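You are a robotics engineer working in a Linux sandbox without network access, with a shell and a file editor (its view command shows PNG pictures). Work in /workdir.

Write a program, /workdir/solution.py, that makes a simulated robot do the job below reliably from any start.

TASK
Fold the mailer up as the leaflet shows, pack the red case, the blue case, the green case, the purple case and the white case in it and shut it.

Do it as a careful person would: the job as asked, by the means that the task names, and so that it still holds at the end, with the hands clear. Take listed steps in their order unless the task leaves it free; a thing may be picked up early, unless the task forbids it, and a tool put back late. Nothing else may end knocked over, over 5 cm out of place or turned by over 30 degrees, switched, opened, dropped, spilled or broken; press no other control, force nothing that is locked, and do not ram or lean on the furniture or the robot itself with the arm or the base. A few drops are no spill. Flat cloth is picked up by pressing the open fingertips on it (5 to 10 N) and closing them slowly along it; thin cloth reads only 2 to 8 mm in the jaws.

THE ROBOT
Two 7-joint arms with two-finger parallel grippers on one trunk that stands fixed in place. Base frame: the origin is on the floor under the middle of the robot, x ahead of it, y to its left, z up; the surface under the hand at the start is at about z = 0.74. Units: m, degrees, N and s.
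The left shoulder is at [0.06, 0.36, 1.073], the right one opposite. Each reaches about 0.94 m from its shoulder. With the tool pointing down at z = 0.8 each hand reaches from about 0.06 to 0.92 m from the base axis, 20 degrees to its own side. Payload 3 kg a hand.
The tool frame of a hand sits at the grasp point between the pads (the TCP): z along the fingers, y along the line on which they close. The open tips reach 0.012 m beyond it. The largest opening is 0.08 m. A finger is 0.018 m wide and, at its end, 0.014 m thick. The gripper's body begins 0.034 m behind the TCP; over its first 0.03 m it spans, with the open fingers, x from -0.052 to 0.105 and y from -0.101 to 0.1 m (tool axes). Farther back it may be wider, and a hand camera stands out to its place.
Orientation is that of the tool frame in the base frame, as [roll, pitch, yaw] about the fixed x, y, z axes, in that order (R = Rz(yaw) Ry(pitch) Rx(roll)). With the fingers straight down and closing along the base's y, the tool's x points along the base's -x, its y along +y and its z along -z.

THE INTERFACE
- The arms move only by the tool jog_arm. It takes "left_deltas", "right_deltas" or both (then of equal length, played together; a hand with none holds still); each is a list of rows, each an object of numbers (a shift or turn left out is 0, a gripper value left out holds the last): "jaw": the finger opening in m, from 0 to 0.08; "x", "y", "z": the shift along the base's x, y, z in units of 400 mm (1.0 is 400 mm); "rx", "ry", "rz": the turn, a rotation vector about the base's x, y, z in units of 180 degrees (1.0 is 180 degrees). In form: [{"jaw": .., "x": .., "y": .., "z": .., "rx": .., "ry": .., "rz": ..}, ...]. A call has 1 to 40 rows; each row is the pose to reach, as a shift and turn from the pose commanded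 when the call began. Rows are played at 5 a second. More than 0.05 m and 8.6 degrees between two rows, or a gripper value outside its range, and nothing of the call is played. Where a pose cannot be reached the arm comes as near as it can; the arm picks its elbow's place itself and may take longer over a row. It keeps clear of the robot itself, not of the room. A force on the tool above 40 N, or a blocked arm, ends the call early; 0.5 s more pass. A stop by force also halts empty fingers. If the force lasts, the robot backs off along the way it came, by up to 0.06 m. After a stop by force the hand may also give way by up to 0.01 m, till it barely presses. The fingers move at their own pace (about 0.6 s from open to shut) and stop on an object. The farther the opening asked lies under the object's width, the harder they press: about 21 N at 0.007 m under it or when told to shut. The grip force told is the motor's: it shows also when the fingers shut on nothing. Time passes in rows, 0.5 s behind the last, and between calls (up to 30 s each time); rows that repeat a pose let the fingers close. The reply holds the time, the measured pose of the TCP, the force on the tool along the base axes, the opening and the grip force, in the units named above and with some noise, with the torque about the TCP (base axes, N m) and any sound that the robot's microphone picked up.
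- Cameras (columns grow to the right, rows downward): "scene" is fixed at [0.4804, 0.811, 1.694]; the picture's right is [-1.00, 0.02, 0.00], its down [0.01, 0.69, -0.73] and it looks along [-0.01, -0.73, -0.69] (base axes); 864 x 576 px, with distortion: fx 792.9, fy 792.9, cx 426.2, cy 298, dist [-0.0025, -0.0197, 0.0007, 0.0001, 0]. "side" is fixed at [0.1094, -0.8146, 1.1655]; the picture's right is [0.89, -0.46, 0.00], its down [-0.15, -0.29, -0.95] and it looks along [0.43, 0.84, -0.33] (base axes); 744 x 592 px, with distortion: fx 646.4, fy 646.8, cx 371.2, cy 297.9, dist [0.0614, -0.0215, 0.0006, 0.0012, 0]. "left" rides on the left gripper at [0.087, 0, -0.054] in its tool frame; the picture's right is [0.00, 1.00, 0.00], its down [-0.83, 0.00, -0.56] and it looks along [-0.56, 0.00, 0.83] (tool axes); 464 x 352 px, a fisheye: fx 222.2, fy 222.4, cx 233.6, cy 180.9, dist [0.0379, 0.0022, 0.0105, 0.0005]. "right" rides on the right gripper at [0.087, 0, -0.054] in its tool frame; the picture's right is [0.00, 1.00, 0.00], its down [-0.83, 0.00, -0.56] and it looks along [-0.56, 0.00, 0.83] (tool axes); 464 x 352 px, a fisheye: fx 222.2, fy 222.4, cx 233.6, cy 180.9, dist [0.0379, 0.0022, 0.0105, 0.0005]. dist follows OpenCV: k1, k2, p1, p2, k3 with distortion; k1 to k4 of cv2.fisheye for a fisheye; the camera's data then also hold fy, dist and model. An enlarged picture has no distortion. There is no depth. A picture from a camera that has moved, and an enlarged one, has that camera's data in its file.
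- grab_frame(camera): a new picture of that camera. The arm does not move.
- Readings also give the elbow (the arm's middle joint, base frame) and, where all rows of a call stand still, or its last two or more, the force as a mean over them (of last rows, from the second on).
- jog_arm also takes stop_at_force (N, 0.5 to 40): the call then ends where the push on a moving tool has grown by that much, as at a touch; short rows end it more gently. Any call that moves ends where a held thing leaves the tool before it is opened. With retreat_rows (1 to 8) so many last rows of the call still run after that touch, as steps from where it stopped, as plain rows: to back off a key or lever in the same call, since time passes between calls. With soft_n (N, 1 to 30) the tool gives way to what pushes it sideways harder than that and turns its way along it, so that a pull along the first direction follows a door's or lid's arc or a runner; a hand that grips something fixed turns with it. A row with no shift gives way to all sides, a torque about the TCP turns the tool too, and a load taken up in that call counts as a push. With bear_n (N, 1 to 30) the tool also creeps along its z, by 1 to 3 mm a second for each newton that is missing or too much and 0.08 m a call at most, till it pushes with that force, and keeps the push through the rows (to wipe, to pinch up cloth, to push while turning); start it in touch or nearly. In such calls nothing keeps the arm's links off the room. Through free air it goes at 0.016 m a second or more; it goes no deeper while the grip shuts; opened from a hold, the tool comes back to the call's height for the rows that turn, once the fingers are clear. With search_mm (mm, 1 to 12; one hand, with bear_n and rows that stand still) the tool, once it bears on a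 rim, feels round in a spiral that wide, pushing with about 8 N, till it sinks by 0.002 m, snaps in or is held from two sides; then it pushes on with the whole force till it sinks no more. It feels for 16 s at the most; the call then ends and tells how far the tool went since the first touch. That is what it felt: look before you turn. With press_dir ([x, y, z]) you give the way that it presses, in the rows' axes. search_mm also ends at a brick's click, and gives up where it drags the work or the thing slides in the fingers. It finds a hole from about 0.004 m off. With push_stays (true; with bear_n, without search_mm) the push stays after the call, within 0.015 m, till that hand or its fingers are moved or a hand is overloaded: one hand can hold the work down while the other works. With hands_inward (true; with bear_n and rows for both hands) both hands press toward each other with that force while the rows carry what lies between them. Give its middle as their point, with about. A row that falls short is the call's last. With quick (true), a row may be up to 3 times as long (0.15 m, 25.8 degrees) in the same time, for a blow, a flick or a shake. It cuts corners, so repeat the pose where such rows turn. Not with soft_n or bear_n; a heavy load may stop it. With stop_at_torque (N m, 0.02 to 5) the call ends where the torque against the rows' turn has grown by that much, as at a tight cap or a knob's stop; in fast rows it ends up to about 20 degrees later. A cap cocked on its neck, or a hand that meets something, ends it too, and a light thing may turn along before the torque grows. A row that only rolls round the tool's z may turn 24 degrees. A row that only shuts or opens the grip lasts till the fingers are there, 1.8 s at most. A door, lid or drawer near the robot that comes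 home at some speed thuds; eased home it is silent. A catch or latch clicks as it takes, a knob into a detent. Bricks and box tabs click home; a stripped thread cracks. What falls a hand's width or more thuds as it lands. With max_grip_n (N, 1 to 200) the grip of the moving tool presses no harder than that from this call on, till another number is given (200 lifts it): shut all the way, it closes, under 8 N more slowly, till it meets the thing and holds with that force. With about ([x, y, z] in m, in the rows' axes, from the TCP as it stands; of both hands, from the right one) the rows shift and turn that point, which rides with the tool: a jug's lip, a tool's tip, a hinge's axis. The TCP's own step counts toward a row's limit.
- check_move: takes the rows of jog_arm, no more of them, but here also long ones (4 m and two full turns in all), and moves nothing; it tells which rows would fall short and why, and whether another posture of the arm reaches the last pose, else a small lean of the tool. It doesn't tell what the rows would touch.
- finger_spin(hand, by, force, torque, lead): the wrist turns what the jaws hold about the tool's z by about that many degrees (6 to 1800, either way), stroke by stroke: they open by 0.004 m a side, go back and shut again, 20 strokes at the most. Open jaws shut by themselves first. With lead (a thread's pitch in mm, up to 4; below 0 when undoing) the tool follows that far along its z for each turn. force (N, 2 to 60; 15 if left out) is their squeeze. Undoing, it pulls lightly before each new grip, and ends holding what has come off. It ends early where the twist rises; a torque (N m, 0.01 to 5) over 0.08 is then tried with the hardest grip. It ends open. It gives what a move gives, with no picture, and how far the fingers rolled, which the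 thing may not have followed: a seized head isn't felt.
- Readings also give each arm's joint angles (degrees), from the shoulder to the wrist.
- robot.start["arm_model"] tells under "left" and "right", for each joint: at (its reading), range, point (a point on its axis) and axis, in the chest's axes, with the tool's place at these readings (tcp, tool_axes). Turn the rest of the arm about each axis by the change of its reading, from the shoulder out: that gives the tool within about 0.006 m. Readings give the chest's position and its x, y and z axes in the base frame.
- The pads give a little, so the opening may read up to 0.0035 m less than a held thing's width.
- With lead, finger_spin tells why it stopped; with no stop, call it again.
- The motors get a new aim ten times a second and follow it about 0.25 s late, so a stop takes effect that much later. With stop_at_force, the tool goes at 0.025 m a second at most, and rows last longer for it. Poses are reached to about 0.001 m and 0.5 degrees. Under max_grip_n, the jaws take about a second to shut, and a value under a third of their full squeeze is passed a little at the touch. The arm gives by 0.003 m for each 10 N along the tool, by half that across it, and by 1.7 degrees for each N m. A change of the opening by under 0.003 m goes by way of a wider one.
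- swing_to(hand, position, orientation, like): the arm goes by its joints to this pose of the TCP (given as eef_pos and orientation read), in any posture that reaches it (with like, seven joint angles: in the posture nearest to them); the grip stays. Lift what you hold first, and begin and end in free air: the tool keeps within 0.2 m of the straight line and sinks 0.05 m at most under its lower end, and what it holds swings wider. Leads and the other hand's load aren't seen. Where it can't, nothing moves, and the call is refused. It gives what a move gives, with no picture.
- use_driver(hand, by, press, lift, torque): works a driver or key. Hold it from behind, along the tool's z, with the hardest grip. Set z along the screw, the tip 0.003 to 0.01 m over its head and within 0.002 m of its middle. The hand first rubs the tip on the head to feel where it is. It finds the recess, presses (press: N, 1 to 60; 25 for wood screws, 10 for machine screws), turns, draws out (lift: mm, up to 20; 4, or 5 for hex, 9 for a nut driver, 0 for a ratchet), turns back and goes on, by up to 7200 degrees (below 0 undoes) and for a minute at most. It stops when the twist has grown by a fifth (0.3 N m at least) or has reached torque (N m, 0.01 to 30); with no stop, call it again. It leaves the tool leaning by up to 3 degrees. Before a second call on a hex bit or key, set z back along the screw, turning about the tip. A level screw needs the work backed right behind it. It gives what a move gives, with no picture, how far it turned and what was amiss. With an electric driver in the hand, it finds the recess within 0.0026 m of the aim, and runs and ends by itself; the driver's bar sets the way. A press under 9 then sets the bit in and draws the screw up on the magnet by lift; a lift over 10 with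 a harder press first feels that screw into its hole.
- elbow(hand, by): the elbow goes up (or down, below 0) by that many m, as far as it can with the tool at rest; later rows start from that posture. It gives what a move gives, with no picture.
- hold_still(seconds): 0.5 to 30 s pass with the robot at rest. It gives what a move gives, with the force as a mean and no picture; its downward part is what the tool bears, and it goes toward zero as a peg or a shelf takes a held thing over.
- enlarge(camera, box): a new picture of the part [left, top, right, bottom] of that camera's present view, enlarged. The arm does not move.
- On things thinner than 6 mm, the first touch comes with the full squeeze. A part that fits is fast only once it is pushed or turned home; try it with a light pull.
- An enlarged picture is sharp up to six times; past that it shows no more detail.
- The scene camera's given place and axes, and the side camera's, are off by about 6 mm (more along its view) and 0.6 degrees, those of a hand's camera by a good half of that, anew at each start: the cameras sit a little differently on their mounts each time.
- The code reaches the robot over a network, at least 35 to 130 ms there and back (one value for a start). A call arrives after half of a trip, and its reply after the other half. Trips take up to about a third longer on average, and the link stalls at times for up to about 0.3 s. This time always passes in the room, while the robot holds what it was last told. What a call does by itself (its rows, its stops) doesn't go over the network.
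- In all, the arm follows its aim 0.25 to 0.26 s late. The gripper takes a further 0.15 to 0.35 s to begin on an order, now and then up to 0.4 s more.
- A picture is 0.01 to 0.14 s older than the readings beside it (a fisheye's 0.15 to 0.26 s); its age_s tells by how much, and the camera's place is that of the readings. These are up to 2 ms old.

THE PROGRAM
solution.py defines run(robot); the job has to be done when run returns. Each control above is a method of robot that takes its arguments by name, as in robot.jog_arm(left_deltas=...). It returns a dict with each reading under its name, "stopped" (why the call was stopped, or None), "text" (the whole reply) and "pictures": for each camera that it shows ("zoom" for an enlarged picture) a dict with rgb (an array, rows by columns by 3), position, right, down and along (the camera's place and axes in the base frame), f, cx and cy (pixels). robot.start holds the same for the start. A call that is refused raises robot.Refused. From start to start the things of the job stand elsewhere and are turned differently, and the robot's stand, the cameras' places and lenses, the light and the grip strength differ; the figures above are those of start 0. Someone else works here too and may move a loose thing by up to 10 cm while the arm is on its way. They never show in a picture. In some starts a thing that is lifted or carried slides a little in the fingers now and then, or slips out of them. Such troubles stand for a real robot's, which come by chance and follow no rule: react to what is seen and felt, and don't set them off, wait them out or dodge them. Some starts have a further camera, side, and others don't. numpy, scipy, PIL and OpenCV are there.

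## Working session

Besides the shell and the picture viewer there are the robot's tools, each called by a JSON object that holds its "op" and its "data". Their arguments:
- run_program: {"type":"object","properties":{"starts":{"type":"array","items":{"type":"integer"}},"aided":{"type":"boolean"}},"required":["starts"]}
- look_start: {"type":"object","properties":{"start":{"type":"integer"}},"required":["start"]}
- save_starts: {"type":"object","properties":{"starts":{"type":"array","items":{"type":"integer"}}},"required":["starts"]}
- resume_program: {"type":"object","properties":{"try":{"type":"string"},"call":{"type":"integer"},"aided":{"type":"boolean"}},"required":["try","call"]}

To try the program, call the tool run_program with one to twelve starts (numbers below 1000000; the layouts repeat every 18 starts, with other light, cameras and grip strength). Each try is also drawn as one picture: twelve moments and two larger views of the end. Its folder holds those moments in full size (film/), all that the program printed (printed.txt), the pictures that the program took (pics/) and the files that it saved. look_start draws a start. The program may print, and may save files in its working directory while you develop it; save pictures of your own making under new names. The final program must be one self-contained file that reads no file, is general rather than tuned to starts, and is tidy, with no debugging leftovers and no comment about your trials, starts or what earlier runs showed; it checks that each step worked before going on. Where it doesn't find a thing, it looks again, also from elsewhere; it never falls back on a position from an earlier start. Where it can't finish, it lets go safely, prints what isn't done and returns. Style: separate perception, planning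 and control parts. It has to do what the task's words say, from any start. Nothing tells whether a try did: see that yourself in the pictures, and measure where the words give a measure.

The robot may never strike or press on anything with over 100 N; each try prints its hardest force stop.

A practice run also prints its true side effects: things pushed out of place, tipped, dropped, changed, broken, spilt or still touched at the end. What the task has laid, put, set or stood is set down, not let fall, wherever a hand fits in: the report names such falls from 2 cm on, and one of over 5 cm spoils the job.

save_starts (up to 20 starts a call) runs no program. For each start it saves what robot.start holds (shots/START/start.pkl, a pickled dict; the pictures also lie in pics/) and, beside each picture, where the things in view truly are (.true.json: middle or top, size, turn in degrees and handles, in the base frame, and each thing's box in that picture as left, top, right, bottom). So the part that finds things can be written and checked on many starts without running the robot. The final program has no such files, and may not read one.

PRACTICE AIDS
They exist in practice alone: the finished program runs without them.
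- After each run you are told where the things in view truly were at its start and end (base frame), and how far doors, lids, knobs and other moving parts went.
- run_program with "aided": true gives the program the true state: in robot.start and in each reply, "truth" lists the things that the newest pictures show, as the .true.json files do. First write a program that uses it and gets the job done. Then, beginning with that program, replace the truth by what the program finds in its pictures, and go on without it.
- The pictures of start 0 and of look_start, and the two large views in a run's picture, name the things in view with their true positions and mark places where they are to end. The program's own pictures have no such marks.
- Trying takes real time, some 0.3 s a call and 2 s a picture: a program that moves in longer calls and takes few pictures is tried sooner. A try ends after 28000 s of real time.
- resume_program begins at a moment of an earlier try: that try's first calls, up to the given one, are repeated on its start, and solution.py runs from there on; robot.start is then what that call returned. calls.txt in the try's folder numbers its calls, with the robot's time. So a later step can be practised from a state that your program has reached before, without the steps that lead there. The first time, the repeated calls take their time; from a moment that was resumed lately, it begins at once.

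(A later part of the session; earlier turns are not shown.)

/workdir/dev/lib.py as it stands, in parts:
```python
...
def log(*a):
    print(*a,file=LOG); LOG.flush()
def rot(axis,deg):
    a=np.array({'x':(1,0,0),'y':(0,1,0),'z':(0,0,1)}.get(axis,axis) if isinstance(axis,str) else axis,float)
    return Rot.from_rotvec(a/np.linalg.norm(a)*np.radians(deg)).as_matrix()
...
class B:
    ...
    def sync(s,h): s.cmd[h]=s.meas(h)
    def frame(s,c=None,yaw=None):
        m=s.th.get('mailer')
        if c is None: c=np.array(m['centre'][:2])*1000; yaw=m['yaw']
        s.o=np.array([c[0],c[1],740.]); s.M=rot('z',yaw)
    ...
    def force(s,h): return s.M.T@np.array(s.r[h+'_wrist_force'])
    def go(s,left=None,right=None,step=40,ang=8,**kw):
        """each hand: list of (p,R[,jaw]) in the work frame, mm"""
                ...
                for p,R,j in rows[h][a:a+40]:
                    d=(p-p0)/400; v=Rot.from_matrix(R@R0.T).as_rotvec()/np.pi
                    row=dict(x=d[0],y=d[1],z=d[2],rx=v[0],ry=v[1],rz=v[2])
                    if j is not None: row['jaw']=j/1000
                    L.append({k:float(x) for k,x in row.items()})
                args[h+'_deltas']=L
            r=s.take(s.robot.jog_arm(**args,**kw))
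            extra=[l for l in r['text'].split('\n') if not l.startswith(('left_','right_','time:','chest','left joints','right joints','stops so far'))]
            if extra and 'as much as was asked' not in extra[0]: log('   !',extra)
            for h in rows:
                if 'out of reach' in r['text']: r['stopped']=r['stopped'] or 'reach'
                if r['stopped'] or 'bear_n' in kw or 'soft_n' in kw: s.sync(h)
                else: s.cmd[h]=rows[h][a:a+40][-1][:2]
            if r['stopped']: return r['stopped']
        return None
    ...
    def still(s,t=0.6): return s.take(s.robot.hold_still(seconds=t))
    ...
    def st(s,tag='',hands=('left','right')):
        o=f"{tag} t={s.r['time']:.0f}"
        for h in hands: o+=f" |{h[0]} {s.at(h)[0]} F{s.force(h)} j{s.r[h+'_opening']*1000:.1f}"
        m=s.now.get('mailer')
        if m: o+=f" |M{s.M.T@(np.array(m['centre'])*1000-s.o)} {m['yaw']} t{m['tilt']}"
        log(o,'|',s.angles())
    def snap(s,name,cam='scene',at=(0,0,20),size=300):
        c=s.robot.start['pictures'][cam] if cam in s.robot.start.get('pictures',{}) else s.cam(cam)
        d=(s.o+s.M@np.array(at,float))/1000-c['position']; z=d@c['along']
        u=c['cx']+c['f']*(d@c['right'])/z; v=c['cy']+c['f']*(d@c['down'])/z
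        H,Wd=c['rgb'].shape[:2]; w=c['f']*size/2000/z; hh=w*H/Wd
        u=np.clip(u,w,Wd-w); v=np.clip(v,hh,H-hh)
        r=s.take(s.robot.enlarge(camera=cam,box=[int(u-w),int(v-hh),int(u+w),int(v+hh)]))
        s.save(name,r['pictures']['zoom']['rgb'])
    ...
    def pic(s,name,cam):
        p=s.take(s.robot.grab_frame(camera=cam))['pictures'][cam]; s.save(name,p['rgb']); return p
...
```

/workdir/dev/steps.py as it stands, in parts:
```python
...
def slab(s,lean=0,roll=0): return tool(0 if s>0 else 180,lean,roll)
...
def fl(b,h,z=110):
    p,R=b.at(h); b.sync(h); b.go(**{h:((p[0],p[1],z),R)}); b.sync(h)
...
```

View /workdir/v/m.png

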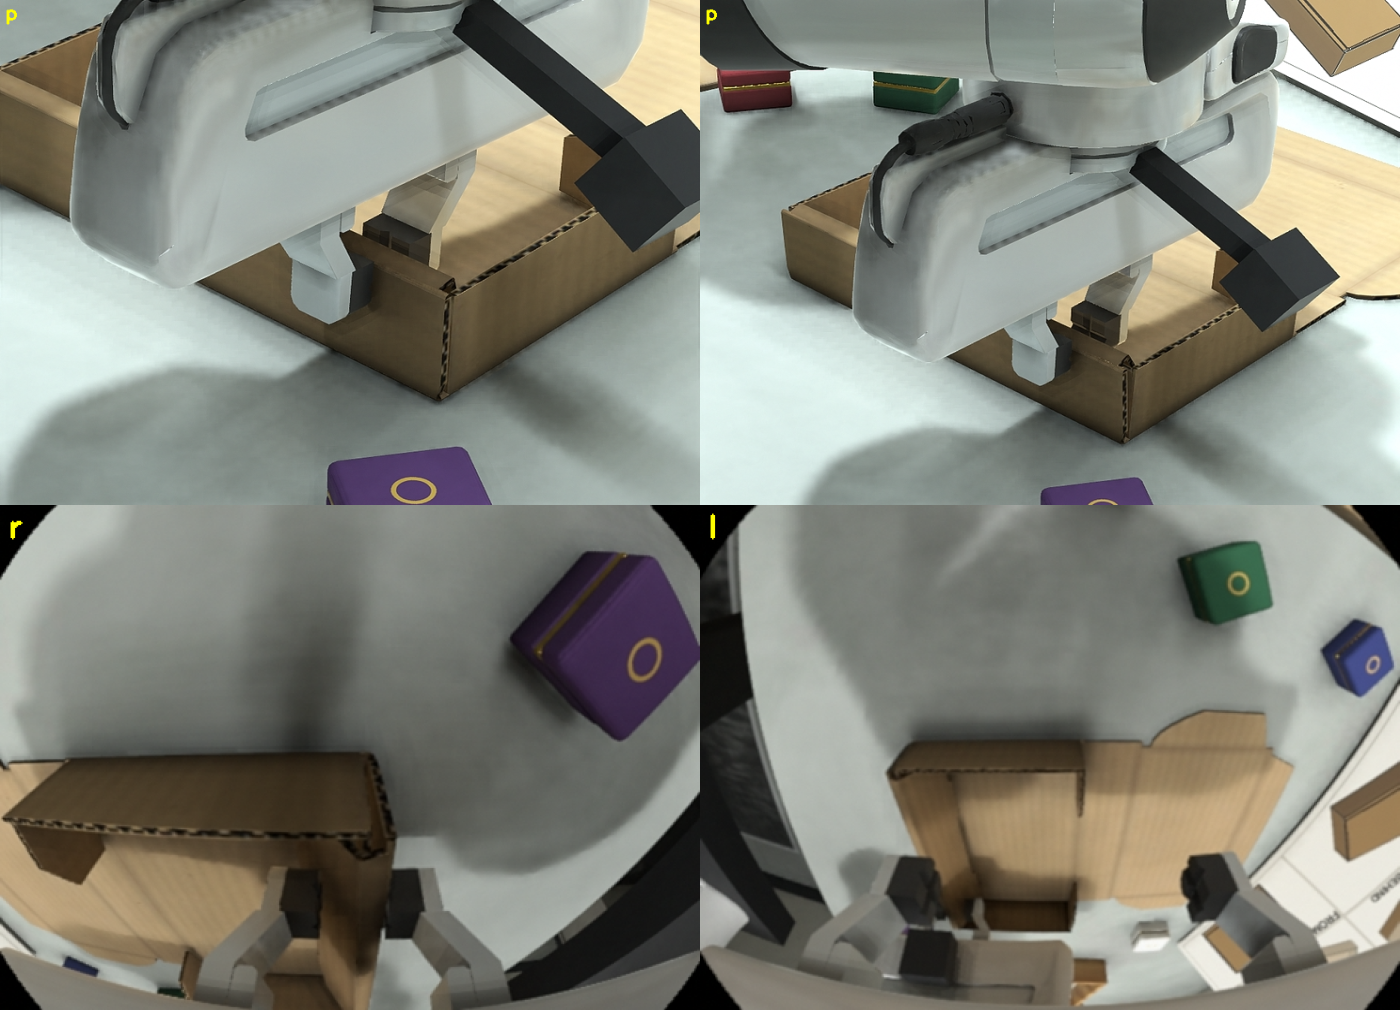

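View /workdir/v/rect.png

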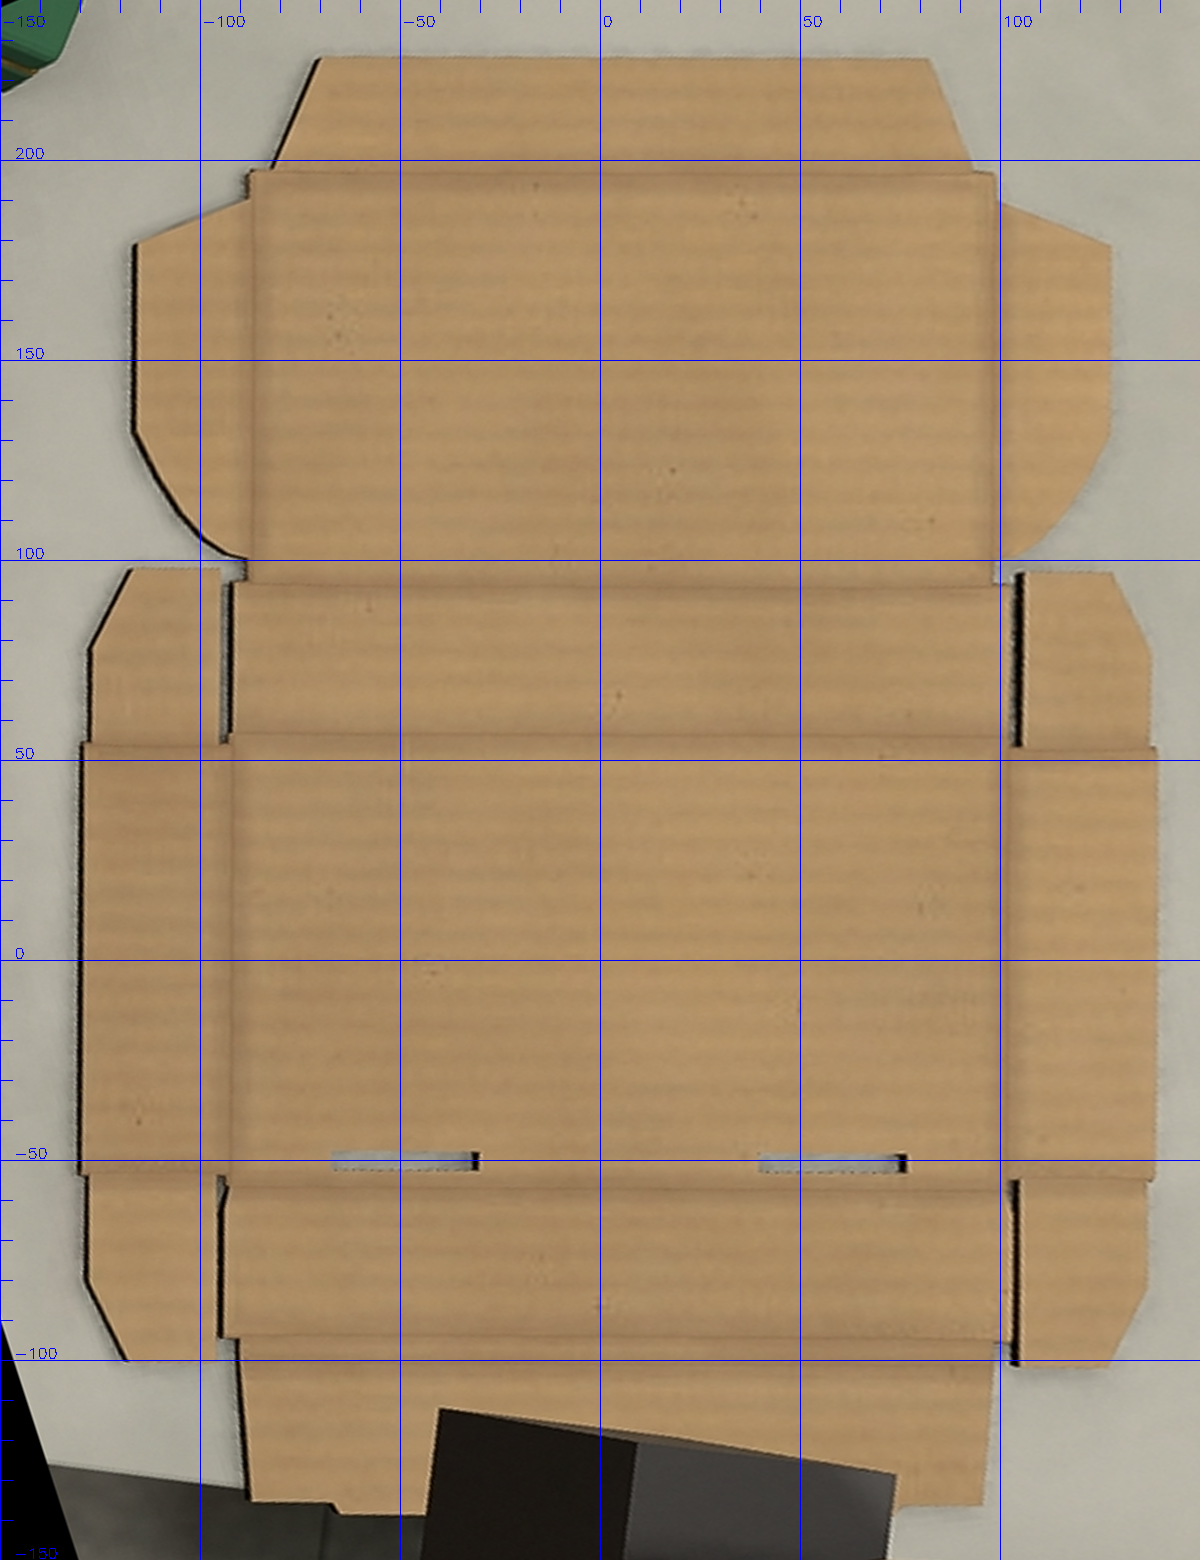

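```bash
cd /workdir && cat > dev/e19.py <<'E'
def run(robot):
    b=B(robot); b.frame(); b.st('start'); x=62
    def O(y,z,J=28,rho=10):
        Q=rot('x',rho); return (np.array([x,y,z])+Q@np.array([0,J/2,12.2]),Q@slab(1),J)
    fl(b,'left'); b.go(left=((-120,40,130),slab(-1)))
    b.go(right=[O(-57.5,38,32,15)]*3,step=3,max_grip_n=19); b.st('lift',['right']); b.sync('right')
    for z,J,rho in ((28,32,0),(21,31,0),(14,30,0),(8,30,0),(5,30,0)):
        if b.go(right=[O(-56.5,z,J or 10,rho)[:2]+(J,)]*3,step=2): break
        b.st('down z%d J%d'%(z,J),['right']); log(b.r['right_grasp_force'])
    b.snap('p','side',(50,-50,30),200)
    for z,J,rho in ((5,26,0),(5,22,0),(5,18,0),(5,14,0),(5,0,0),(5,0,0),(5,0,5)):
        if b.go(right=[O(-56.5,z,J or 11,rho)[:2]+(J,)]*4,step=2): break
        b.st('shut z%d J%d'%(z,J),['right']); log(b.r['right_grasp_force'])
    b.snap('p','side',(50,-50,30),200)
    b.go(right=[(None,None,20)]*3); b.st('open',['right'])
    b.snap('p','side',(0,0,30),300); b.pic('l','left')
E
./mk dev/steps.py dev/e19.py
```

```text
(no output)
```

{"op": "resume_program", "data": {"try": "027_start4", "call": 107, "aided": true}}

```text
start 4: the program ran to its end; ended at 277 s after 21 calls; force stops 0; side effects: none; picture: runs/031_start4/film.png
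truly, at the start (base frame, m): mailer middle [0.547, 0.011, 0.741], turned -76.0 degrees; red case middle [0.559, 0.287, 0.753], turned -109.0 degrees; mailer inside top [0.549, 0.012, 0.743], turned -76.0 degrees; blue case middle [0.748, 0.236, 0.753], turned 63.0 degrees; green case middle [0.633, 0.238, 0.753], turned -141.0 degrees; purple case middle [0.435, -0.18, 0.753], turned -25.0 degrees; white case middle [0.752, -0.123, 0.753], turned 8.0 degrees; mailer right back ear middle [0.647, -0.083, 0.741], turned to 0.0 degrees (shut 90.0, open 0.0); mailer right side middle [0.575, -0.101, 0.741], turned to 0.0 degrees (shut 90.0, open 0.0); mailer right lid wing middle [0.716, -0.056, 0.741], turned to 0.0 degrees (shut 90.0, open 0.0); wooden cloth tray middle [0.564, -0.32, 0.76], turned -90.0 degrees; mailer right front ear middle [0.501, -0.118, 0.741], turned to 0.0 degrees (shut 90.0, open 0.0); mailer back wall middle [0.621, 0.029, 0.741], turned to -0.0 degrees (shut 90.0, open 0.0); mailer lid middle [0.689, 0.045, 0.741], turned to -0.0 degrees (shut 90.0, open 0.0); casting flask middle [0.734, 0.48, 0.816], turned 90.0 degrees; mailer lid flap middle [0.752, 0.061, 0.741], turned to 0.0 degrees (shut 90.0, open 0.0)
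truly, at the end (base frame, m): mailer middle [0.559, 0.008, 0.742], turned -77.0 degrees; red case middle [0.559, 0.287, 0.753], turned -109.0 degrees; mailer inside top [0.561, 0.009, 0.743], turned -77.0 degrees; blue case middle [0.748, 0.236, 0.753], turned 63.0 degrees; green case middle [0.633, 0.238, 0.753], turned -141.0 degrees; purple case middle [0.481, -0.154, 0.753], turned -21.0 degrees; white case middle [0.752, -0.123, 0.753], turned 8.0 degrees; mailer right front ear middle [0.524, -0.077, 0.761], turned to 89.4 degrees (shut 90.0, open 0.0); mailer right side middle [0.582, -0.086, 0.76], turned to 87.7 degrees (shut 90.0, open 0.0); mailer inner wall middle [0.511, -0.003, 0.762], turned to 103.0 degrees (shut 90.0, open 0.0); mailer front wall middle [0.504, -0.005, 0.76], turned to 89.4 degrees (shut 90.0, open 0.0); mailer wall top middle [0.507, -0.004, 0.779], turned to 75.5 degrees (shut 90.0, open 0.0); mailer right back ear middle [0.63, -0.053, 0.761], turned to 85.5 degrees (shut 90.0, open 0.0); mailer left back ear middle [0.594, 0.094, 0.761], turned to 89.0 degrees (shut 90.0, open 0.0); mailer left side middle [0.537, 0.103, 0.76], turned to 87.7 degrees (shut 90.0, open 0.0); mailer left front ear middle [0.49, 0.068, 0.761], turned to 89.4 degrees (shut 90.0, open 0.0)
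truly, parts that move: mailer right back ear turns from 90 (shut) to 0 (open) degrees: 0 at the start, 0 to 85.7 on the way, 85.5 at the end; mailer right side turns from 90 (shut) to 0 (open) degrees: 0 at the start, 0 to 90.1 on the way, 87.7 at the end; mailer right lid wing turns from 90 (shut) to 0 (open) degrees: 0 at the start, 0 to 0 on the way, 0 at the end; mailer right front ear turns from 90 (shut) to 0 (open) degrees: 0 at the start, 0 to 99.3 on the way, 89.4 at the end; mailer back wall turns from 90 (shut) to 0 (open) degrees: -0 at the start, -0.1 to 0.5 on the way, -0.1 at the end; mailer lid turns from 90 (shut) to 0 (open) degrees: -0 at the start, -0 to -0 on the way, -0 at the end; mailer lid flap turns from 90 (shut) to 0 (open) degrees: 0 at the start, 0 to 0 on the way, 0 at the end; mailer left back ear turns from 90 (shut) to 0 (open) degrees: 89.2 at the start, 89 to 89.2 on the way, 89 at the end
```

```bash
cd /workdir && ./show
```

```text
/workdir/runs/031_start4
start t=252 |l [-50.3  84.   15.2] F[-2.2  0.8  2.4] j79.8 |r [ 62.1 -41.6  44.5] F[ 0.6 -5.9 12.8] j32.0 |M[0. 0. 1.] -76.0 t0 | fw=91 iw=21 lbe=89 ls=92 rfe=99 rs=89 wt=85
lift t=256 |r [ 62.  -44.5  50.1] F[ 2.2 -0.3  2.8] j32.1 |M[-0.5  6.3  1. ] -76.0 t0 | fw=81 iw=15 lbe=89 lfe=93 ls=85 rbe=86 rfe=88 rs=85 wt=82
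down z28 J32 t=258 |r [ 61.7 -40.1  41.9] F[0.  1.3 5.8] j31.8 |M[-0.5  6.3  1. ] -76.0 t0 | fw=86 iw=25 lbe=89 lfe=94 ls=92 rbe=86 rfe=90 rs=90 wt=94
1.0
down z21 J31 t=260 |r [ 61.5 -40.7  35.7] F[-0.4  0.2  8.1] j32.0 |M[-0.5  6.3  1. ] -76.0 t0 | fw=87 iw=38 lbe=89 lfe=92 ls=92 rbe=86 rfe=89 rs=89 wt=93
0.6
down z14 J30 t=262 |r [ 62.1 -42.   27.1] F[-0.2  0.9  6.3] j30.5 |M[-0.5  2.2  1. ] -76.0 t0 | fw=88 iw=41 lbe=89 lfe=90 ls=90 rbe=86 rfe=89 rs=90 wt=98
2.6
down z8 J30 t=263 |r [ 61.9 -42.6  20.7] F[ 0.1 -0.5  5.7] j30.8 |M[0.2 1.  1. ] -76.0 t0 | fw=89 iw=47 lbe=89 ls=90 rbe=86 rfe=89 rs=90 wt=98
2.3
down z5 J30 t=265 |r [ 62.  -43.4  17. ] F[ 0.4 -0.8  3.8] j30.8 |M[0. 0. 1.] -77.0 t0 | fw=89 iw=48 lbe=89 lfe=90 ls=90 rbe=86 rfe=89 rs=90 wt=98
3.2
shut z5 J26 t=266 |r [ 62.3 -45.   15.4] F[0.1 0.2 1.4] j27.3 |M[0. 0. 1.] -76.0 t0 | fw=89 iw=54 lbe=89 lfe=90 ls=90 rbe=86 rfe=89 rs=90 wt=98
5.6
shut z5 J22 t=268 |r [ 62.  -47.2  15.5] F[-0.3  0.3  1.6] j24.5 |M[-0.2 -1.   1. ] -76.0 t0 | fw=88 iw=59 lbe=89 lfe=89 ls=90 rbe=86 rfe=89 rs=90 wt=97
10.8
shut z5 J18 t=269 |r [ 61.3 -49.1  16.1] F[ 0.1 -1.9  0.8] j20.0 |M[-1.2 -0.7  2. ] -76.0 t0 | fw=88 iw=80 lbe=89 lfe=89 ls=88 rbe=86 rfe=89 rs=88 wt=84
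12.1
shut z5 J14 t=271 |r [ 61.6 -50.5  16. ] F[ 0.2 -1.1  1.1] j15.6 |M[-1.   0.2  2. ] -76.0 t0 | fw=89 iw=96 lbe=89 lfe=89 ls=87 rbe=86 rfe=89 rs=87 wt=74
6.2
shut z5 J0 t=272 |r [ 61.9 -51.9  15.6] F[-0.2  0.  -0.3] j9.4 |M[-0.7  1.2  2. ] -76.0 t0 | fw=90 iw=109 lbe=89 lfe=90 ls=88 rbe=86 rfe=90 rs=88 wt=71
18.9
shut z5 J0 t=274 |r [ 61.9 -51.8  15.6] F[-0.3 -0.2 -0.3] j9.4 |M[-0.7  1.2  2. ] -76.0 t0 | fw=90 iw=109 lbe=89 lfe=90 ls=88 rbe=86 rfe=90 rs=88 wt=71
18.2
shut z5 J0 t=275 |r [ 62.5 -53.8  16.1] F[-0.   0.6 -0.2] j9.4 |M[0. 0. 7.] -76.0 t5 | fw=90 iw=109 lbe=89 lfe=90 ls=88 rbe=86 rfe=90 rs=88 wt=71
18.1
open t=277 |r [ 62.5 -53.9  16.1] F[0.6 0.2 0.4] j19.8 |M[ 0.5 -2.2  2. ] -77.0 t0 | fw=89 iw=103 lbe=89 lfe=89 ls=88 rbe=86 rfe=89 rs=88 wt=75
```

```bash
cd /workdir && tail -8 runs/031*/calls.txt; cat > dev/e20.py <<'E'
def run(robot):
    b=B(robot); b.frame(); b.st('start'); x=62
    b.go(right=[((62,-53,16),slab(1),24),((62,-53,65),slab(1),24)],step=10); b.st('up',['right'])
    b.still(3); b.st('wait',['right'])
    b.snap('p','side',(0,0,30),300); b.pic('l','left')
    b.go(right=[((20,-42,65),slab(1),0)]*4+[((20,-42,56),slab(1))])
    for z in (53,51,49,47,45,43):
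        b.go(right=[((20,-42,z),slab(1))]*2,step=1); b.st('press',['right'])
        if b.force('right')[2]>28: break
    b.snap('p','side',(0,-50,30),300)
    b.go(right=((20,-42,90),slab(1)),step=10); b.st('up',['right'])
    b.still(5); b.st('wait',['right'])
    b.snap('p','side',(0,0,30),300); b.pic('l','left')
E
./mk dev/steps.py dev/e20.py
```

```text
121 271.0 s jog_arm
122 272.4 s jog_arm
123 273.8 s jog_arm
124 275.2 s jog_arm
125 275.3 s enlarge
126 276.9 s jog_arm
127 277.1 s enlarge
128 277.2 s grab_frame
```

{"op": "resume_program", "data": {"try": "031_start4", "call": 123, "aided": true}}

```text
start 4: the program ran to its end; ended at 296 s after 17 calls; force stops 0; side effects: none; picture: runs/032_start4/film.png
truly, at the start (base frame, m): mailer middle [0.547, 0.011, 0.741], turned -76.0 degrees; red case middle [0.559, 0.287, 0.753], turned -109.0 degrees; mailer inside top [0.549, 0.012, 0.743], turned -76.0 degrees; blue case middle [0.748, 0.236, 0.753], turned 63.0 degrees; green case middle [0.633, 0.238, 0.753], turned -141.0 degrees; purple case middle [0.435, -0.18, 0.753], turned -25.0 degrees; white case middle [0.752, -0.123, 0.753], turned 8.0 degrees; mailer right back ear middle [0.647, -0.083, 0.741], turned to 0.0 degrees (shut 90.0, open 0.0); mailer right side middle [0.575, -0.101, 0.741], turned to 0.0 degrees (shut 90.0, open 0.0); mailer right lid wing middle [0.716, -0.056, 0.741], turned to 0.0 degrees (shut 90.0, open 0.0); wooden cloth tray middle [0.564, -0.32, 0.76], turned -90.0 degrees; mailer right front ear middle [0.501, -0.118, 0.741], turned to 0.0 degrees (shut 90.0, open 0.0); mailer back wall middle [0.621, 0.029, 0.741], turned to -0.0 degrees (shut 90.0, open 0.0); mailer lid middle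 [0.689, 0.045, 0.741], turned to -0.0 degrees (shut 90.0, open 0.0); casting flask middle [0.734, 0.48, 0.816], turned 90.0 degrees; mailer lid flap middle [0.752, 0.061, 0.741], turned to 0.0 degrees (shut 90.0, open 0.0)
truly, at the end (base frame, m): mailer middle [0.562, 0.01, 0.742], turned -76.0 degrees; red case middle [0.559, 0.287, 0.753], turned -109.0 degrees; mailer inside top [0.564, 0.01, 0.743], turned -76.0 degrees; blue case middle [0.748, 0.236, 0.753], turned 63.0 degrees; green case middle [0.633, 0.238, 0.753], turned -141.0 degrees; purple case middle [0.481, -0.154, 0.753], turned -21.0 degrees; white case middle [0.752, -0.123, 0.753], turned 8.0 degrees; mailer wall top middle [0.51, -0.003, 0.78], turned to 70.6 degrees (shut 90.0, open 0.0); mailer inner wall middle [0.514, -0.002, 0.763], turned to 106.9 degrees (shut 90.0, open 0.0); mailer front wall middle [0.507, -0.004, 0.76], turned to 89.4 degrees (shut 90.0, open 0.0); mailer right front ear middle [0.528, -0.075, 0.761], turned to 89.4 degrees (shut 90.0, open 0.0); mailer right side middle [0.585, -0.084, 0.76], turned to 87.6 degrees (shut 90.0, open 0.0); mailer left front ear middle [0.492, 0.07, 0.761], turned to 89.4 degrees (shut 90.0, open 0.0); mailer left back ear middle [0.596, 0.097, 0.761], turned to 89.0 degrees (shut 90.0, open 0.0); mailer left side middle [0.539, 0.105, 0.76], turned to 87.6 degrees (shut 90.0, open 0.0); mailer right back ear middle [0.634, -0.051, 0.761], turned to 85.4 degrees (shut 90.0, open 0.0)
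truly, parts that move: mailer right back ear turns from 90 (shut) to 0 (open) degrees: 0 at the start, 0 to 85.7 on the way, 85.4 at the end; mailer right side turns from 90 (shut) to 0 (open) degrees: 0 at the start, 0 to 90.1 on the way, 87.6 at the end; mailer right lid wing turns from 90 (shut) to 0 (open) degrees: 0 at the start, 0 to 0 on the way, 0 at the end; mailer right front ear turns from 90 (shut) to 0 (open) degrees: 0 at the start, 0 to 99.3 on the way, 89.4 at the end; mailer back wall turns from 90 (shut) to 0 (open) degrees: -0 at the start, -0.1 to 0.5 on the way, 0 at the end; mailer lid turns from 90 (shut) to 0 (open) degrees: -0 at the start, -0 to -0 on the way, -0 at the end; mailer lid flap turns from 90 (shut) to 0 (open) degrees: 0 at the start, 0 to 0 on the way, 0 at the end; mailer left back ear turns from 90 (shut) to 0 (open) degrees: 89.2 at the start, 89 to 89.2 on the way, 89 at the end
```

```bash
cd /workdir && ./show
```

```text
/workdir/runs/032_start4
start t=274 |l [-118.1   38.6  133.5] F[-0.8  0.6 -0.9] j79.6 |r [ 62.5 -53.7  15.7] F[ 0.4  0.2 -0.3] j9.2 |M[0. 0. 2.] -76.0 t0 | fw=90 iw=110 lbe=89 lfe=90 ls=88 rbe=86 rfe=90 rs=88 wt=71
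up t=276 |r [ 61.6 -53.1  65.1] F[ 0.6 -0.2  0.2] j24.2 |M[-0.2 -1.   2. ] -76.0 t0 | fw=90 iw=108 lbe=89 lfe=89 ls=88 rbe=86 rfe=89 rs=88 wt=70
wait t=279 |r [ 61.5 -52.9  64.9] F[0.8 0.2 0. ] j24.2 |M[-0.2 -1.   2. ] -76.0 t0 | fw=90 iw=108 lbe=89 lfe=89 ls=88 rbe=86 rfe=89 rs=88 wt=70
press t=283 |r [ 20.8 -41.5  54. ] F[ 0.6 -0.9  2. ] j0.0 |M[0. 0. 1.] -76.0 t0 | fw=90 iw=108 lbe=89 ls=88 rbe=86 rfe=90 rs=88 wt=70
press t=284 |r [ 20.8 -41.5  53.5] F[ 0.9 -0.8  5.2] j0.0 |M[0. 0. 1.] -76.0 t0 | fw=90 iw=107 lbe=89 ls=88 rbe=86 rfe=90 rs=88 wt=70
press t=285 |r [ 20.8 -41.4  52.7] F[0.1 0.4 7.9] j0.0 |M[0. 0. 1.] -76.0 t0 | fw=90 iw=107 lbe=89 ls=88 rbe=86 rfe=90 rs=88 wt=71
press t=286 |r [ 20.8 -41.1  52.3] F[ 0.4 -4.7 12.4] j0.0 |M[0. 0. 1.] -76.0 t0 | fw=90 iw=107 lbe=89 ls=88 rbe=86 rfe=90 rs=88 wt=71
press t=288 |r [ 20.5 -40.9  51.8] F[ 3.3 -4.5 14.8] j0.0 |M[0. 0. 1.] -76.0 t0 | fw=90 iw=107 lbe=89 ls=88 rbe=85 rfe=90 rs=88 wt=71
press t=289 |r [ 20.5 -40.7  51.3] F[ 3.1 -6.6 18.4] j0.0 |M[0. 0. 1.] -76.0 t0 | fw=90 iw=107 lbe=89 ls=88 rbe=85 rfe=90 rs=88 wt=71
up t=290 |r [ 20.4 -41.3  89.9] F[ 0.4 -0.2  0. ] j0.0 |M[0. 0. 2.] -76.0 t0 | fw=89 iw=107 lbe=89 ls=88 rbe=85 rfe=89 rs=88 wt=71
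wait t=296 |r [ 20.3 -41.4  89.8] F[-0.1 -0.5  0.5] j0.0 |M[0. 0. 2.] -76.0 t0 | fw=89 iw=107 lbe=89 ls=88 rbe=85 rfe=89 rs=88 wt=71
```

View /workdir/v/m.png

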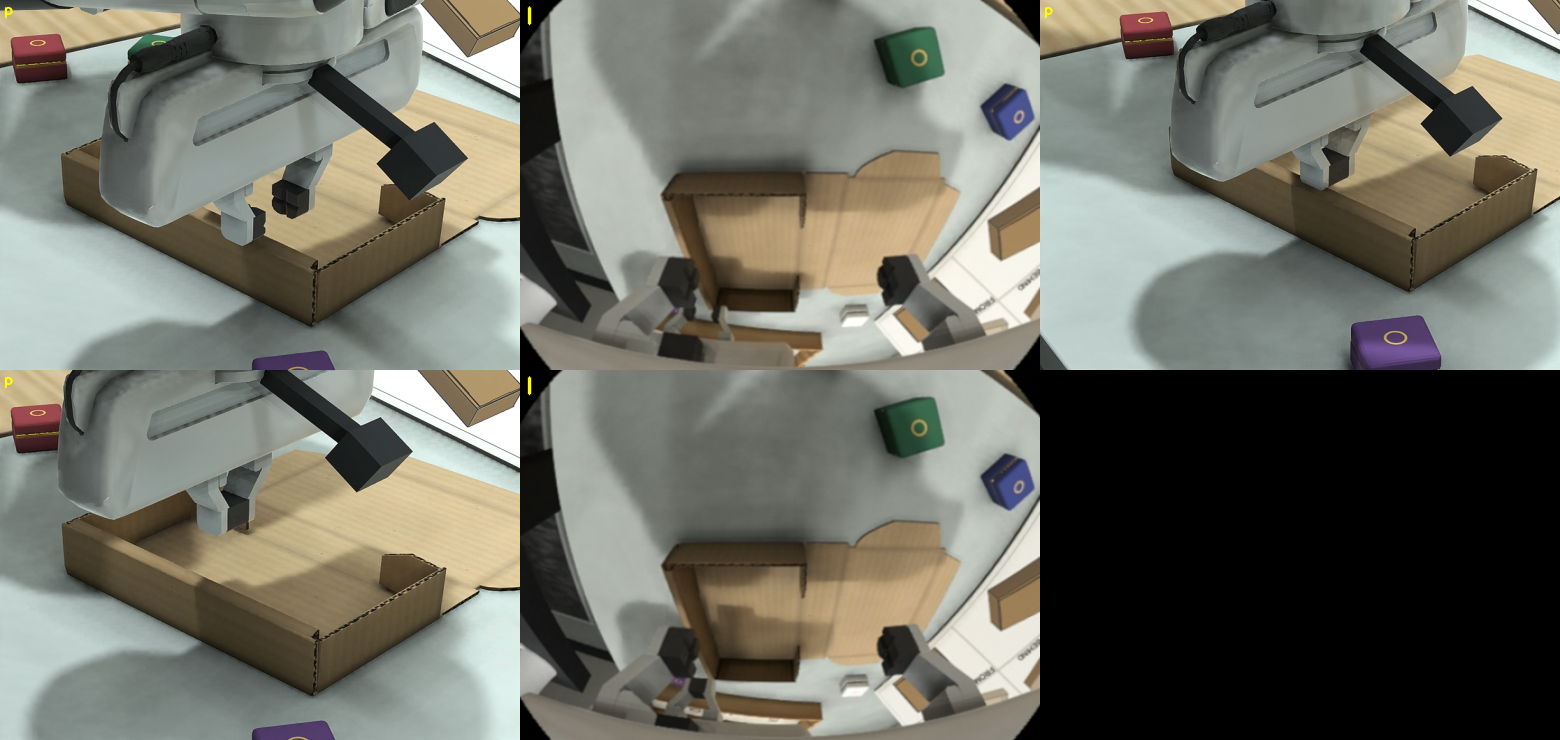

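```bash
cd /workdir && python3 - <<'E'
s=open('dev/lib.py').read()
s=s.replace("""            if extra and 'as much as was asked' not in extra[0]: log('   !',extra)""","""            extra=[l[:160] for l in extra if 'as much as was asked' not in l and l.strip()]
            if extra: log('   !',extra)""")
open('dev/lib.py','w').write(s)
E
cat > dev/e20.py <<'E'
def run(robot):
    b=B(robot); b.frame(); b.st('start'); x=62; R=slab(1)
    b.go(right=[((62,-53.5,16),R,15)]*3+[((62,-53.5,20),R,15)],step=10); b.st('up',['right'])
    b.go(right=[((62,-53.5,20),R,0)]*5,max_grip_n=14); b.st('sq',['right']); log(b.r['text'])
    for z in (18,16,14,12,10):
        b.go(right=[((62,-53.5,z),R)]*2,step=1); b.st('press',['right'])
        if b.force('right')[2]>25: break
    b.snap('p','side',(0,-50,30),300)
    b.go(right=[((62,-53.5,16),R)]+[((62,-53.5,16),R,24)]*3+[((62,-53.5,90),R)],step=10); b.st('up',['right'])
    b.still(5); b.st('wait',['right'])
    b.snap('p','side',(0,0,30),300); b.pic('l','left')
E
./mk dev/steps.py dev/e20.py
```

```text
(no output)
```

{"op": "resume_program", "data": {"try": "031_start4", "call": 123, "aided": true}}

```text
start 4: the program ran to its end; ended at 293 s after 13 calls; force stops 0; side effects: none; picture: runs/033_start4/film.png
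truly, at the start (base frame, m): mailer middle [0.547, 0.011, 0.741], turned -76.0 degrees; red case middle [0.559, 0.287, 0.753], turned -109.0 degrees; mailer inside top [0.549, 0.012, 0.743], turned -76.0 degrees; blue case middle [0.748, 0.236, 0.753], turned 63.0 degrees; green case middle [0.633, 0.238, 0.753], turned -141.0 degrees; purple case middle [0.435, -0.18, 0.753], turned -25.0 degrees; white case middle [0.752, -0.123, 0.753], turned 8.0 degrees; mailer right back ear middle [0.647, -0.083, 0.741], turned to 0.0 degrees (shut 90.0, open 0.0); mailer right side middle [0.575, -0.101, 0.741], turned to 0.0 degrees (shut 90.0, open 0.0); mailer right lid wing middle [0.716, -0.056, 0.741], turned to 0.0 degrees (shut 90.0, open 0.0); wooden cloth tray middle [0.564, -0.32, 0.76], turned -90.0 degrees; mailer right front ear middle [0.501, -0.118, 0.741], turned to 0.0 degrees (shut 90.0, open 0.0); mailer back wall middle [0.621, 0.029, 0.741], turned to -0.0 degrees (shut 90.0, open 0.0); mailer lid middle [0.689, 0.045, 0.741], turned to -0.0 degrees (shut 90.0, open 0.0); casting flask middle [0.734, 0.48, 0.816], turned 90.0 degrees; mailer lid flap middle [0.752, 0.061, 0.741], turned to 0.0 degrees (shut 90.0, open 0.0)
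truly, at the end (base frame, m): mailer middle [0.563, 0.012, 0.741], turned -76.0 degrees; red case middle [0.559, 0.287, 0.753], turned -109.0 degrees; mailer inside top [0.564, 0.012, 0.743], turned -76.0 degrees; blue case middle [0.748, 0.236, 0.753], turned 63.0 degrees; green case middle [0.633, 0.238, 0.753], turned -141.0 degrees; purple case middle [0.481, -0.154, 0.753], turned -21.0 degrees; white case middle [0.752, -0.123, 0.753], turned 8.0 degrees; mailer right front ear middle [0.529, -0.073, 0.761], turned to 89.4 degrees (shut 90.0, open 0.0); mailer wall top middle [0.511, -0.001, 0.779], turned to 79.5 degrees (shut 90.0, open 0.0); mailer inner wall middle [0.514, -0.001, 0.762], turned to 99.2 degrees (shut 90.0, open 0.0); mailer front wall middle [0.508, -0.002, 0.76], turned to 89.3 degrees (shut 90.0, open 0.0); mailer right side middle [0.587, -0.082, 0.76], turned to 88.2 degrees (shut 90.0, open 0.0); mailer left back ear middle [0.596, 0.099, 0.76], turned to 88.9 degrees (shut 90.0, open 0.0); mailer left side middle [0.538, 0.106, 0.76], turned to 88.2 degrees (shut 90.0, open 0.0); mailer right back ear middle [0.635, -0.048, 0.76], turned to 85.3 degrees (shut 90.0, open 0.0); mailer back wall middle [0.635, 0.031, 0.742], turned to 0.1 degrees (shut 90.0, open 0.0)
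truly, parts that move: mailer right back ear turns from 90 (shut) to 0 (open) degrees: 0 at the start, 0 to 85.5 on the way, 85.3 at the end; mailer right side turns from 90 (shut) to 0 (open) degrees: 0 at the start, 0 to 88.2 on the way, 88.2 at the end; mailer right lid wing turns from 90 (shut) to 0 (open) degrees: 0 at the start, 0 to 0 on the way, 0 at the end; mailer right front ear turns from 90 (shut) to 0 (open) degrees: 0 at the start, 0 to 89.9 on the way, 89.4 at the end; mailer back wall turns from 90 (shut) to 0 (open) degrees: -0 at the start, -0.1 to 0.3 on the way, 0.1 at the end; mailer lid turns from 90 (shut) to 0 (open) degrees: -0 at the start, -0 to -0 on the way, -0 at the end; mailer lid flap turns from 90 (shut) to 0 (open) degrees: 0 at the start, 0 to 0 on the way, 0 at the end; mailer front wall turns from 90 (shut) to 0 (open) degrees: 89.9 at the start, 88.6 to 90 on the way, 89.3 at the end
```

```bash
cd /workdir && ./show
```

```text
/workdir/runs/033_start4
start t=274 |l [-118.1   38.6  133.5] F[-0.8  0.6 -0.9] j79.6 |r [ 62.5 -53.7  15.7] F[ 0.4  0.2 -0.3] j9.2 |M[0. 0. 2.] -76.0 t0 | fw=90 iw=110 lbe=89 ls=88 rbe=86 rfe=90 rs=88 wt=71
up t=276 |r [ 62.4 -53.   19.8] F[ 0.  -0.4  0.2] j15.9 |M[-0.7 -2.9  2. ] -76.0 t0 | fw=89 iw=98 lbe=89 ls=87 rbe=85 rfe=89 rs=88 wt=72
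sq t=277 |r [ 62.2 -53.   19.6] F[-0.8 -0.5  1.1] j9.4 |M[-1.   0.2  2. ] -76.0 t0 | fw=90 iw=109 lbe=89 ls=88 rbe=85 rfe=90 rs=88 wt=71
time: 277.4
left_eef_pos: [0.5709, 0.1338, 0.8735]
left_orientation: [-179.9, 0.1, 104.1]
left_wrist_force: [-0.5, 0.3, 1.4]
left_mean force: [0.07, 0.17, -0.01]
left_moment: [0.04, 0.02, -0.03]
left_opening: 0.0796
left_grasp_force: 0.0
left_joint angles: [6.6, 19.8, 17.1, 125.4, -9.6, 36.0, -45.4]
left_elbow: [0.2379, 0.3132, 1.344]
right_eef_pos: [0.5256, -0.0632, 0.7596]
right_orientation: [179.8, 0.0, -75.7]
right_wrist_force: [-0.7, 0.6, 1.1]
right_mean force: [-0.23, -0.39, 0.46]
right_moment: [0.0, 0.02, 0.0]
right_opening: 0.0094
right_grasp_force: 17.8
right_joint angles: [10.4, 35.9, 19.6, 123.1, -27.3, 25.3, -52.9]
right_elbow: [0.2983, -0.2865, 1.2811]
right joints allow a turn about the tool's z of: [230.0, -180.0]
chest position: [-0.0, 0.0002, 1.0731]
chest axes: [[1.0, 0.0, 0.0], [0.0, 1.0, 0.0], [0.0, 0.0, 1.0]]
stops so far: 1, the hardest at 41 N
press t=279 |r [ 62.1 -53.1  19.3] F[ 1.2 -1.1  5. ] j9.4 |M[-1.   0.2  1. ] -76.0 t0 | fw=90 iw=108 lbe=89 ls=88 rbe=85 rfe=90 rs=88 wt=72
press t=280 |r [ 62.  -52.9  19.2] F[ 1.2 -2.7  7.5] j9.4 |M[-1.   0.2  1. ] -76.0 t0 | fw=90 iw=108 lbe=89 ls=88 rbe=85 rfe=90 rs=88 wt=72
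press t=281 |r [ 62.  -52.9  19.2] F[ 1.6 -1.6 11. ] j9.4 |M[-1.   0.2  1. ] -76.0 t0 | fw=90 iw=108 lbe=89 ls=88 rbe=85 rfe=90 rs=88 wt=72
press t=282 |r [ 62.  -52.7  19. ] F[-0.3 -6.4 17. ] j9.4 |M[-1.9  0.5  1. ] -76.0 t0 | fw=90 iw=106 lbe=89 ls=88 rbe=85 rfe=90 rs=88 wt=74
press t=283 |r [ 62.1 -52.4  18.3] F[ 2.9 -4.6 19.9] j9.1 |M[-1.9  0.5  1. ] -76.0 t0 | fw=90 iw=101 lbe=89 ls=88 rbe=85 rfe=90 rs=88 wt=80
up t=287 |r [ 62.3 -53.2  90.6] F[ 0.2  0.5 -0.5] j24.3 |M[-1.7  1.5  1. ] -76.0 t0 | fw=89 iw=99 lbe=89 ls=88 rbe=85 rfe=89 rs=88 wt=80
wait t=292 |r [ 62.2 -53.2  90.3] F[ 0.1 -0.3  0.3] j24.3 |M[-1.7  1.5  1. ] -76.0 t0 | fw=89 iw=99 lbe=89 ls=88 rbe=85 rfe=89 rs=88 wt=80
```

```bash
cd /workdir && cat > dev/e20.py <<'E'
def run(robot):
    b=B(robot); b.frame(); b.st('start'); x=62; R=slab(1)
    b.go(right=[((62,-53.5,16),R,15)]*3+[((62,-53.5,20),R,15)],step=10); b.st('up',['right'])
    b.go(right=[((62,-53.5,20),R,0)]*5,max_grip_n=10); b.st('sq',['right']); log(b.r['right_grasp_force'])
    for z in (14,12,10,8,6,4):
        b.go(right=[((62,-53.5,z),R)]*2,step=1); b.st('press',['right'])
        if b.force('right')[2]>27: break
    b.snap('p','side',(0,-50,30),300)
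    b.go(right=[((62,-53.5,16),R)]+[((62,-53.5,16),R,24)]*3+[((62,-53.5,90),R)],step=10); b.st('up',['right'])
    b.go(right=[((0,-42,65),slab(1),0)]*4+[((0,-42,54),slab(1))])
    for z in (47,43,40):
        b.go(right=[((0,-42,z),slab(1))]*2,step=1); b.st('press',['right'])
        if b.force('right')[2]>25: break
    b.go(right=((0,-42,90),slab(1)),step=10); b.st('up',['right'])
    b.still(5); b.st('wait',['right'])
    b.snap('p','side',(0,0,30),300); b.pic('l','left')
E
./mk dev/steps.py dev/e20.py
```

```text
(no output)
```

{"op": "resume_program", "data": {"try": "031_start4", "call": 123, "aided": true}}

```text
start 4: the program ran to its end; ended at 304 s after 19 calls; force stops 0; side effects: parcel is still touched; parcel front is still touched; parcel inner is still touched; picture: runs/034_start4/film.png
truly, at the start (base frame, m): mailer middle [0.547, 0.011, 0.741], turned -76.0 degrees; red case middle [0.559, 0.287, 0.753], turned -109.0 degrees; mailer inside top [0.549, 0.012, 0.743], turned -76.0 degrees; blue case middle [0.748, 0.236, 0.753], turned 63.0 degrees; green case middle [0.633, 0.238, 0.753], turned -141.0 degrees; purple case middle [0.435, -0.18, 0.753], turned -25.0 degrees; white case middle [0.752, -0.123, 0.753], turned 8.0 degrees; mailer right back ear middle [0.647, -0.083, 0.741], turned to 0.0 degrees (shut 90.0, open 0.0); mailer right side middle [0.575, -0.101, 0.741], turned to 0.0 degrees (shut 90.0, open 0.0); mailer right lid wing middle [0.716, -0.056, 0.741], turned to 0.0 degrees (shut 90.0, open 0.0); wooden cloth tray middle [0.564, -0.32, 0.76], turned -90.0 degrees; mailer right front ear middle [0.501, -0.118, 0.741], turned to 0.0 degrees (shut 90.0, open 0.0); mailer back wall middle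 [0.621, 0.029, 0.741], turned to -0.0 degrees (shut 90.0, open 0.0); mailer lid middle [0.689, 0.045, 0.741], turned to -0.0 degrees (shut 90.0, open 0.0); casting flask middle [0.734, 0.48, 0.816], turned 90.0 degrees; mailer lid flap middle [0.752, 0.061, 0.741], turned to 0.0 degrees (shut 90.0, open 0.0)
truly, at the end (base frame, m): mailer middle [0.555, 0.073, 0.807], turned -76.0 degrees; red case middle [0.559, 0.287, 0.753], turned -109.0 degrees; mailer inside top [0.557, 0.073, 0.808], turned -76.0 degrees; blue case middle [0.748, 0.236, 0.753], turned 63.0 degrees; green case middle [0.633, 0.238, 0.753], turned -141.0 degrees; purple case middle [0.481, -0.154, 0.753], turned -21.0 degrees; white case middle [0.752, -0.123, 0.753], turned 8.0 degrees; mailer right front ear middle [0.522, -0.01, 0.836], turned to 89.4 degrees (shut 90.0, open 0.0); mailer right side middle [0.579, -0.02, 0.832], turned to 87.3 degrees (shut 90.0, open 0.0); mailer front wall middle [0.501, 0.061, 0.83], turned to 89.0 degrees (shut 90.0, open 0.0); mailer inner wall middle [0.509, 0.063, 0.832], turned to 101.9 degrees (shut 90.0, open 0.0); mailer left back ear middle [0.59, 0.161, 0.815], turned to 88.8 degrees (shut 90.0, open 0.0); mailer wall top middle [0.505, 0.064, 0.849], turned to 71.2 degrees (shut 90.0, open 0.0); mailer left side middle [0.533, 0.169, 0.818], turned to 87.3 degrees (shut 90.0, open 0.0); mailer left front ear middle [0.486, 0.134, 0.825], turned to 89.4 degrees (shut 90.0, open 0.0); mailer back wall middle [0.628, 0.09, 0.8], turned to 0.1 degrees (shut 90.0, open 0.0)
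truly, parts that move: mailer right back ear turns from 90 (shut) to 0 (open) degrees: 0 at the start, 0 to 85.5 on the way, 85.2 at the end; mailer right side turns from 90 (shut) to 0 (open) degrees: 0 at the start, 0 to 87.6 on the way, 87.3 at the end; mailer right lid wing turns from 90 (shut) to 0 (open) degrees: 0 at the start, 0 to 0 on the way, 0 at the end; mailer right front ear turns from 90 (shut) to 0 (open) degrees: 0 at the start, 0 to 89.8 on the way, 89.4 at the end; mailer back wall turns from 90 (shut) to 0 (open) degrees: -0 at the start, -0.1 to 2.9 on the way, 0.1 at the end; mailer lid turns from 90 (shut) to 0 (open) degrees: -0 at the start, -0 to -0 on the way, -0 at the end; mailer lid flap turns from 90 (shut) to 0 (open) degrees: 0 at the start, 0 to 0 on the way, 0 at the end; mailer front wall turns from 90 (shut) to 0 (open) degrees: 89.9 at the start, 87.4 to 89.9 on the way, 89 at the end
```

```bash
cd /workdir && ./show
```

```text
/workdir/runs/034_start4
start t=274 |l [-118.1   38.6  133.5] F[-0.8  0.6 -0.9] j79.6 |r [ 62.5 -53.7  15.7] F[ 0.4  0.2 -0.3] j9.2 |M[0. 0. 2.] -76.0 t0 | fw=90 iw=110 lbe=89 ls=88 rbe=86 rfe=90 rs=88 wt=71
up t=276 |r [ 62.4 -53.   19.8] F[ 0.  -0.4  0.2] j15.9 |M[-0.7 -2.9  2. ] -76.0 t0 | fw=89 iw=98 lbe=89 ls=87 rbe=85 rfe=89 rs=88 wt=72
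sq t=278 |r [ 62.3 -53.1  20.2] F[-0.9 -0.8  1.7] j13.5 |M[-1.5 -1.7  2. ] -76.0 t0 | fw=89 iw=101 lbe=89 ls=87 rbe=85 rfe=90 rs=87 wt=72
7.5
press t=280 |r [ 62.  -52.5  18.6] F[ 0.4 -2.5 10.1] j13.6 |M[-1.2 -0.7  1. ] -76.0 t0 | fw=89 iw=101 lbe=89 ls=87 rbe=85 rfe=90 rs=87 wt=72
press t=281 |r [ 62.  -52.5  16.8] F[ 0.9 -1.9 10.3] j13.7 |M[-1.2 -0.7  1. ] -76.0 t0 | fw=89 iw=101 lbe=89 ls=87 rbe=85 rfe=90 rs=87 wt=72
press t=282 |r [ 62.1 -52.2  15.3] F[-1.2 -1.  10. ] j13.7 |M[-1.2 -0.7  1. ] -76.0 t0 | fw=89 iw=102 lbe=89 ls=87 rbe=85 rfe=90 rs=87 wt=71
press t=283 |r [ 62.1 -52.1  15.2] F[-0.5 -3.9 15.2] j13.6 |M[-1.2 -0.7  1. ] -76.0 t0 | fw=89 iw=102 lbe=89 ls=87 rbe=85 rfe=90 rs=87 wt=71
press t=284 |r [ 62.2 -52.   15. ] F[ 2.2 -6.3 19.9] j13.6 |M[-1.2 -0.7  1. ] -76.0 t0 | fw=89 iw=102 lbe=89 ls=87 rbe=85 rfe=90 rs=87 wt=71
press t=286 |r [ 61.8 -51.3  14.8] F[ 3.2 -8.9 26.1] j13.6 |M[-1.2 -0.7  1. ] -76.0 t0 | fw=89 iw=102 lbe=89 ls=87 rbe=85 rfe=90 rs=87 wt=71
up t=290 |r [ 62.  -52.9  90.1] F[0.1 0.3 0.1] j24.3 |M[ 1.9 -8.7 55. ] -75.0 t16 | fw=87 iw=86 lbe=89 ls=87 rbe=85 rfe=89 rs=87 wt=70
press t=294 |r [  0.3 -42.   46.9] F[0.3 0.8 0. ] j14.9 |M[-61.9   8.2  22. ] -76.0 t8 | bw=3 fw=89 iw=97 lbe=89 ls=87 rbe=85 rfe=89 rs=87 wt=74
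press t=295 |r [ -0.2 -41.7  42.6] F[0.1 0.8 0.7] j14.2 |M[-62.8   8.4  19. ] -76.0 t7 | bw=2 fw=89 iw=99 lbe=89 ls=87 rbe=85 rfe=89 rs=87 wt=73
press t=296 |r [ -0.1 -42.   40.2] F[-0.3 -0.  -0.6] j14.3 |M[-62.8   8.4  18. ] -76.0 t6 | bw=2 fw=89 iw=100 lbe=89 ls=87 rbe=85 rfe=89 rs=87 wt=72
up t=299 |r [  0.2 -42.5  89.6] F[-0.2  0.1 -0.9] j13.9 |M[-62.8   8.4  67. ] -76.0 t7 | fw=89 iw=101 lbe=89 ls=87 rbe=85 rfe=89 rs=87 wt=72
wait t=304 |r [  0.2 -42.5  89.6] F[-0.4 -0.3 -0.3] j13.3 |M[-62.8   8.4  67. ] -76.0 t7 | fw=89 iw=102 lbe=89 ls=87 rbe=85 rfe=89 rs=87 wt=71
```

```bash
cd /workdir && sed -i 's/max_grip_n=10/max_grip_n=15/; s/\[2\]>27/[2]>30/' dev/e20.py && ./mk dev/steps.py dev/e20.py
```

```text
(no output)
```

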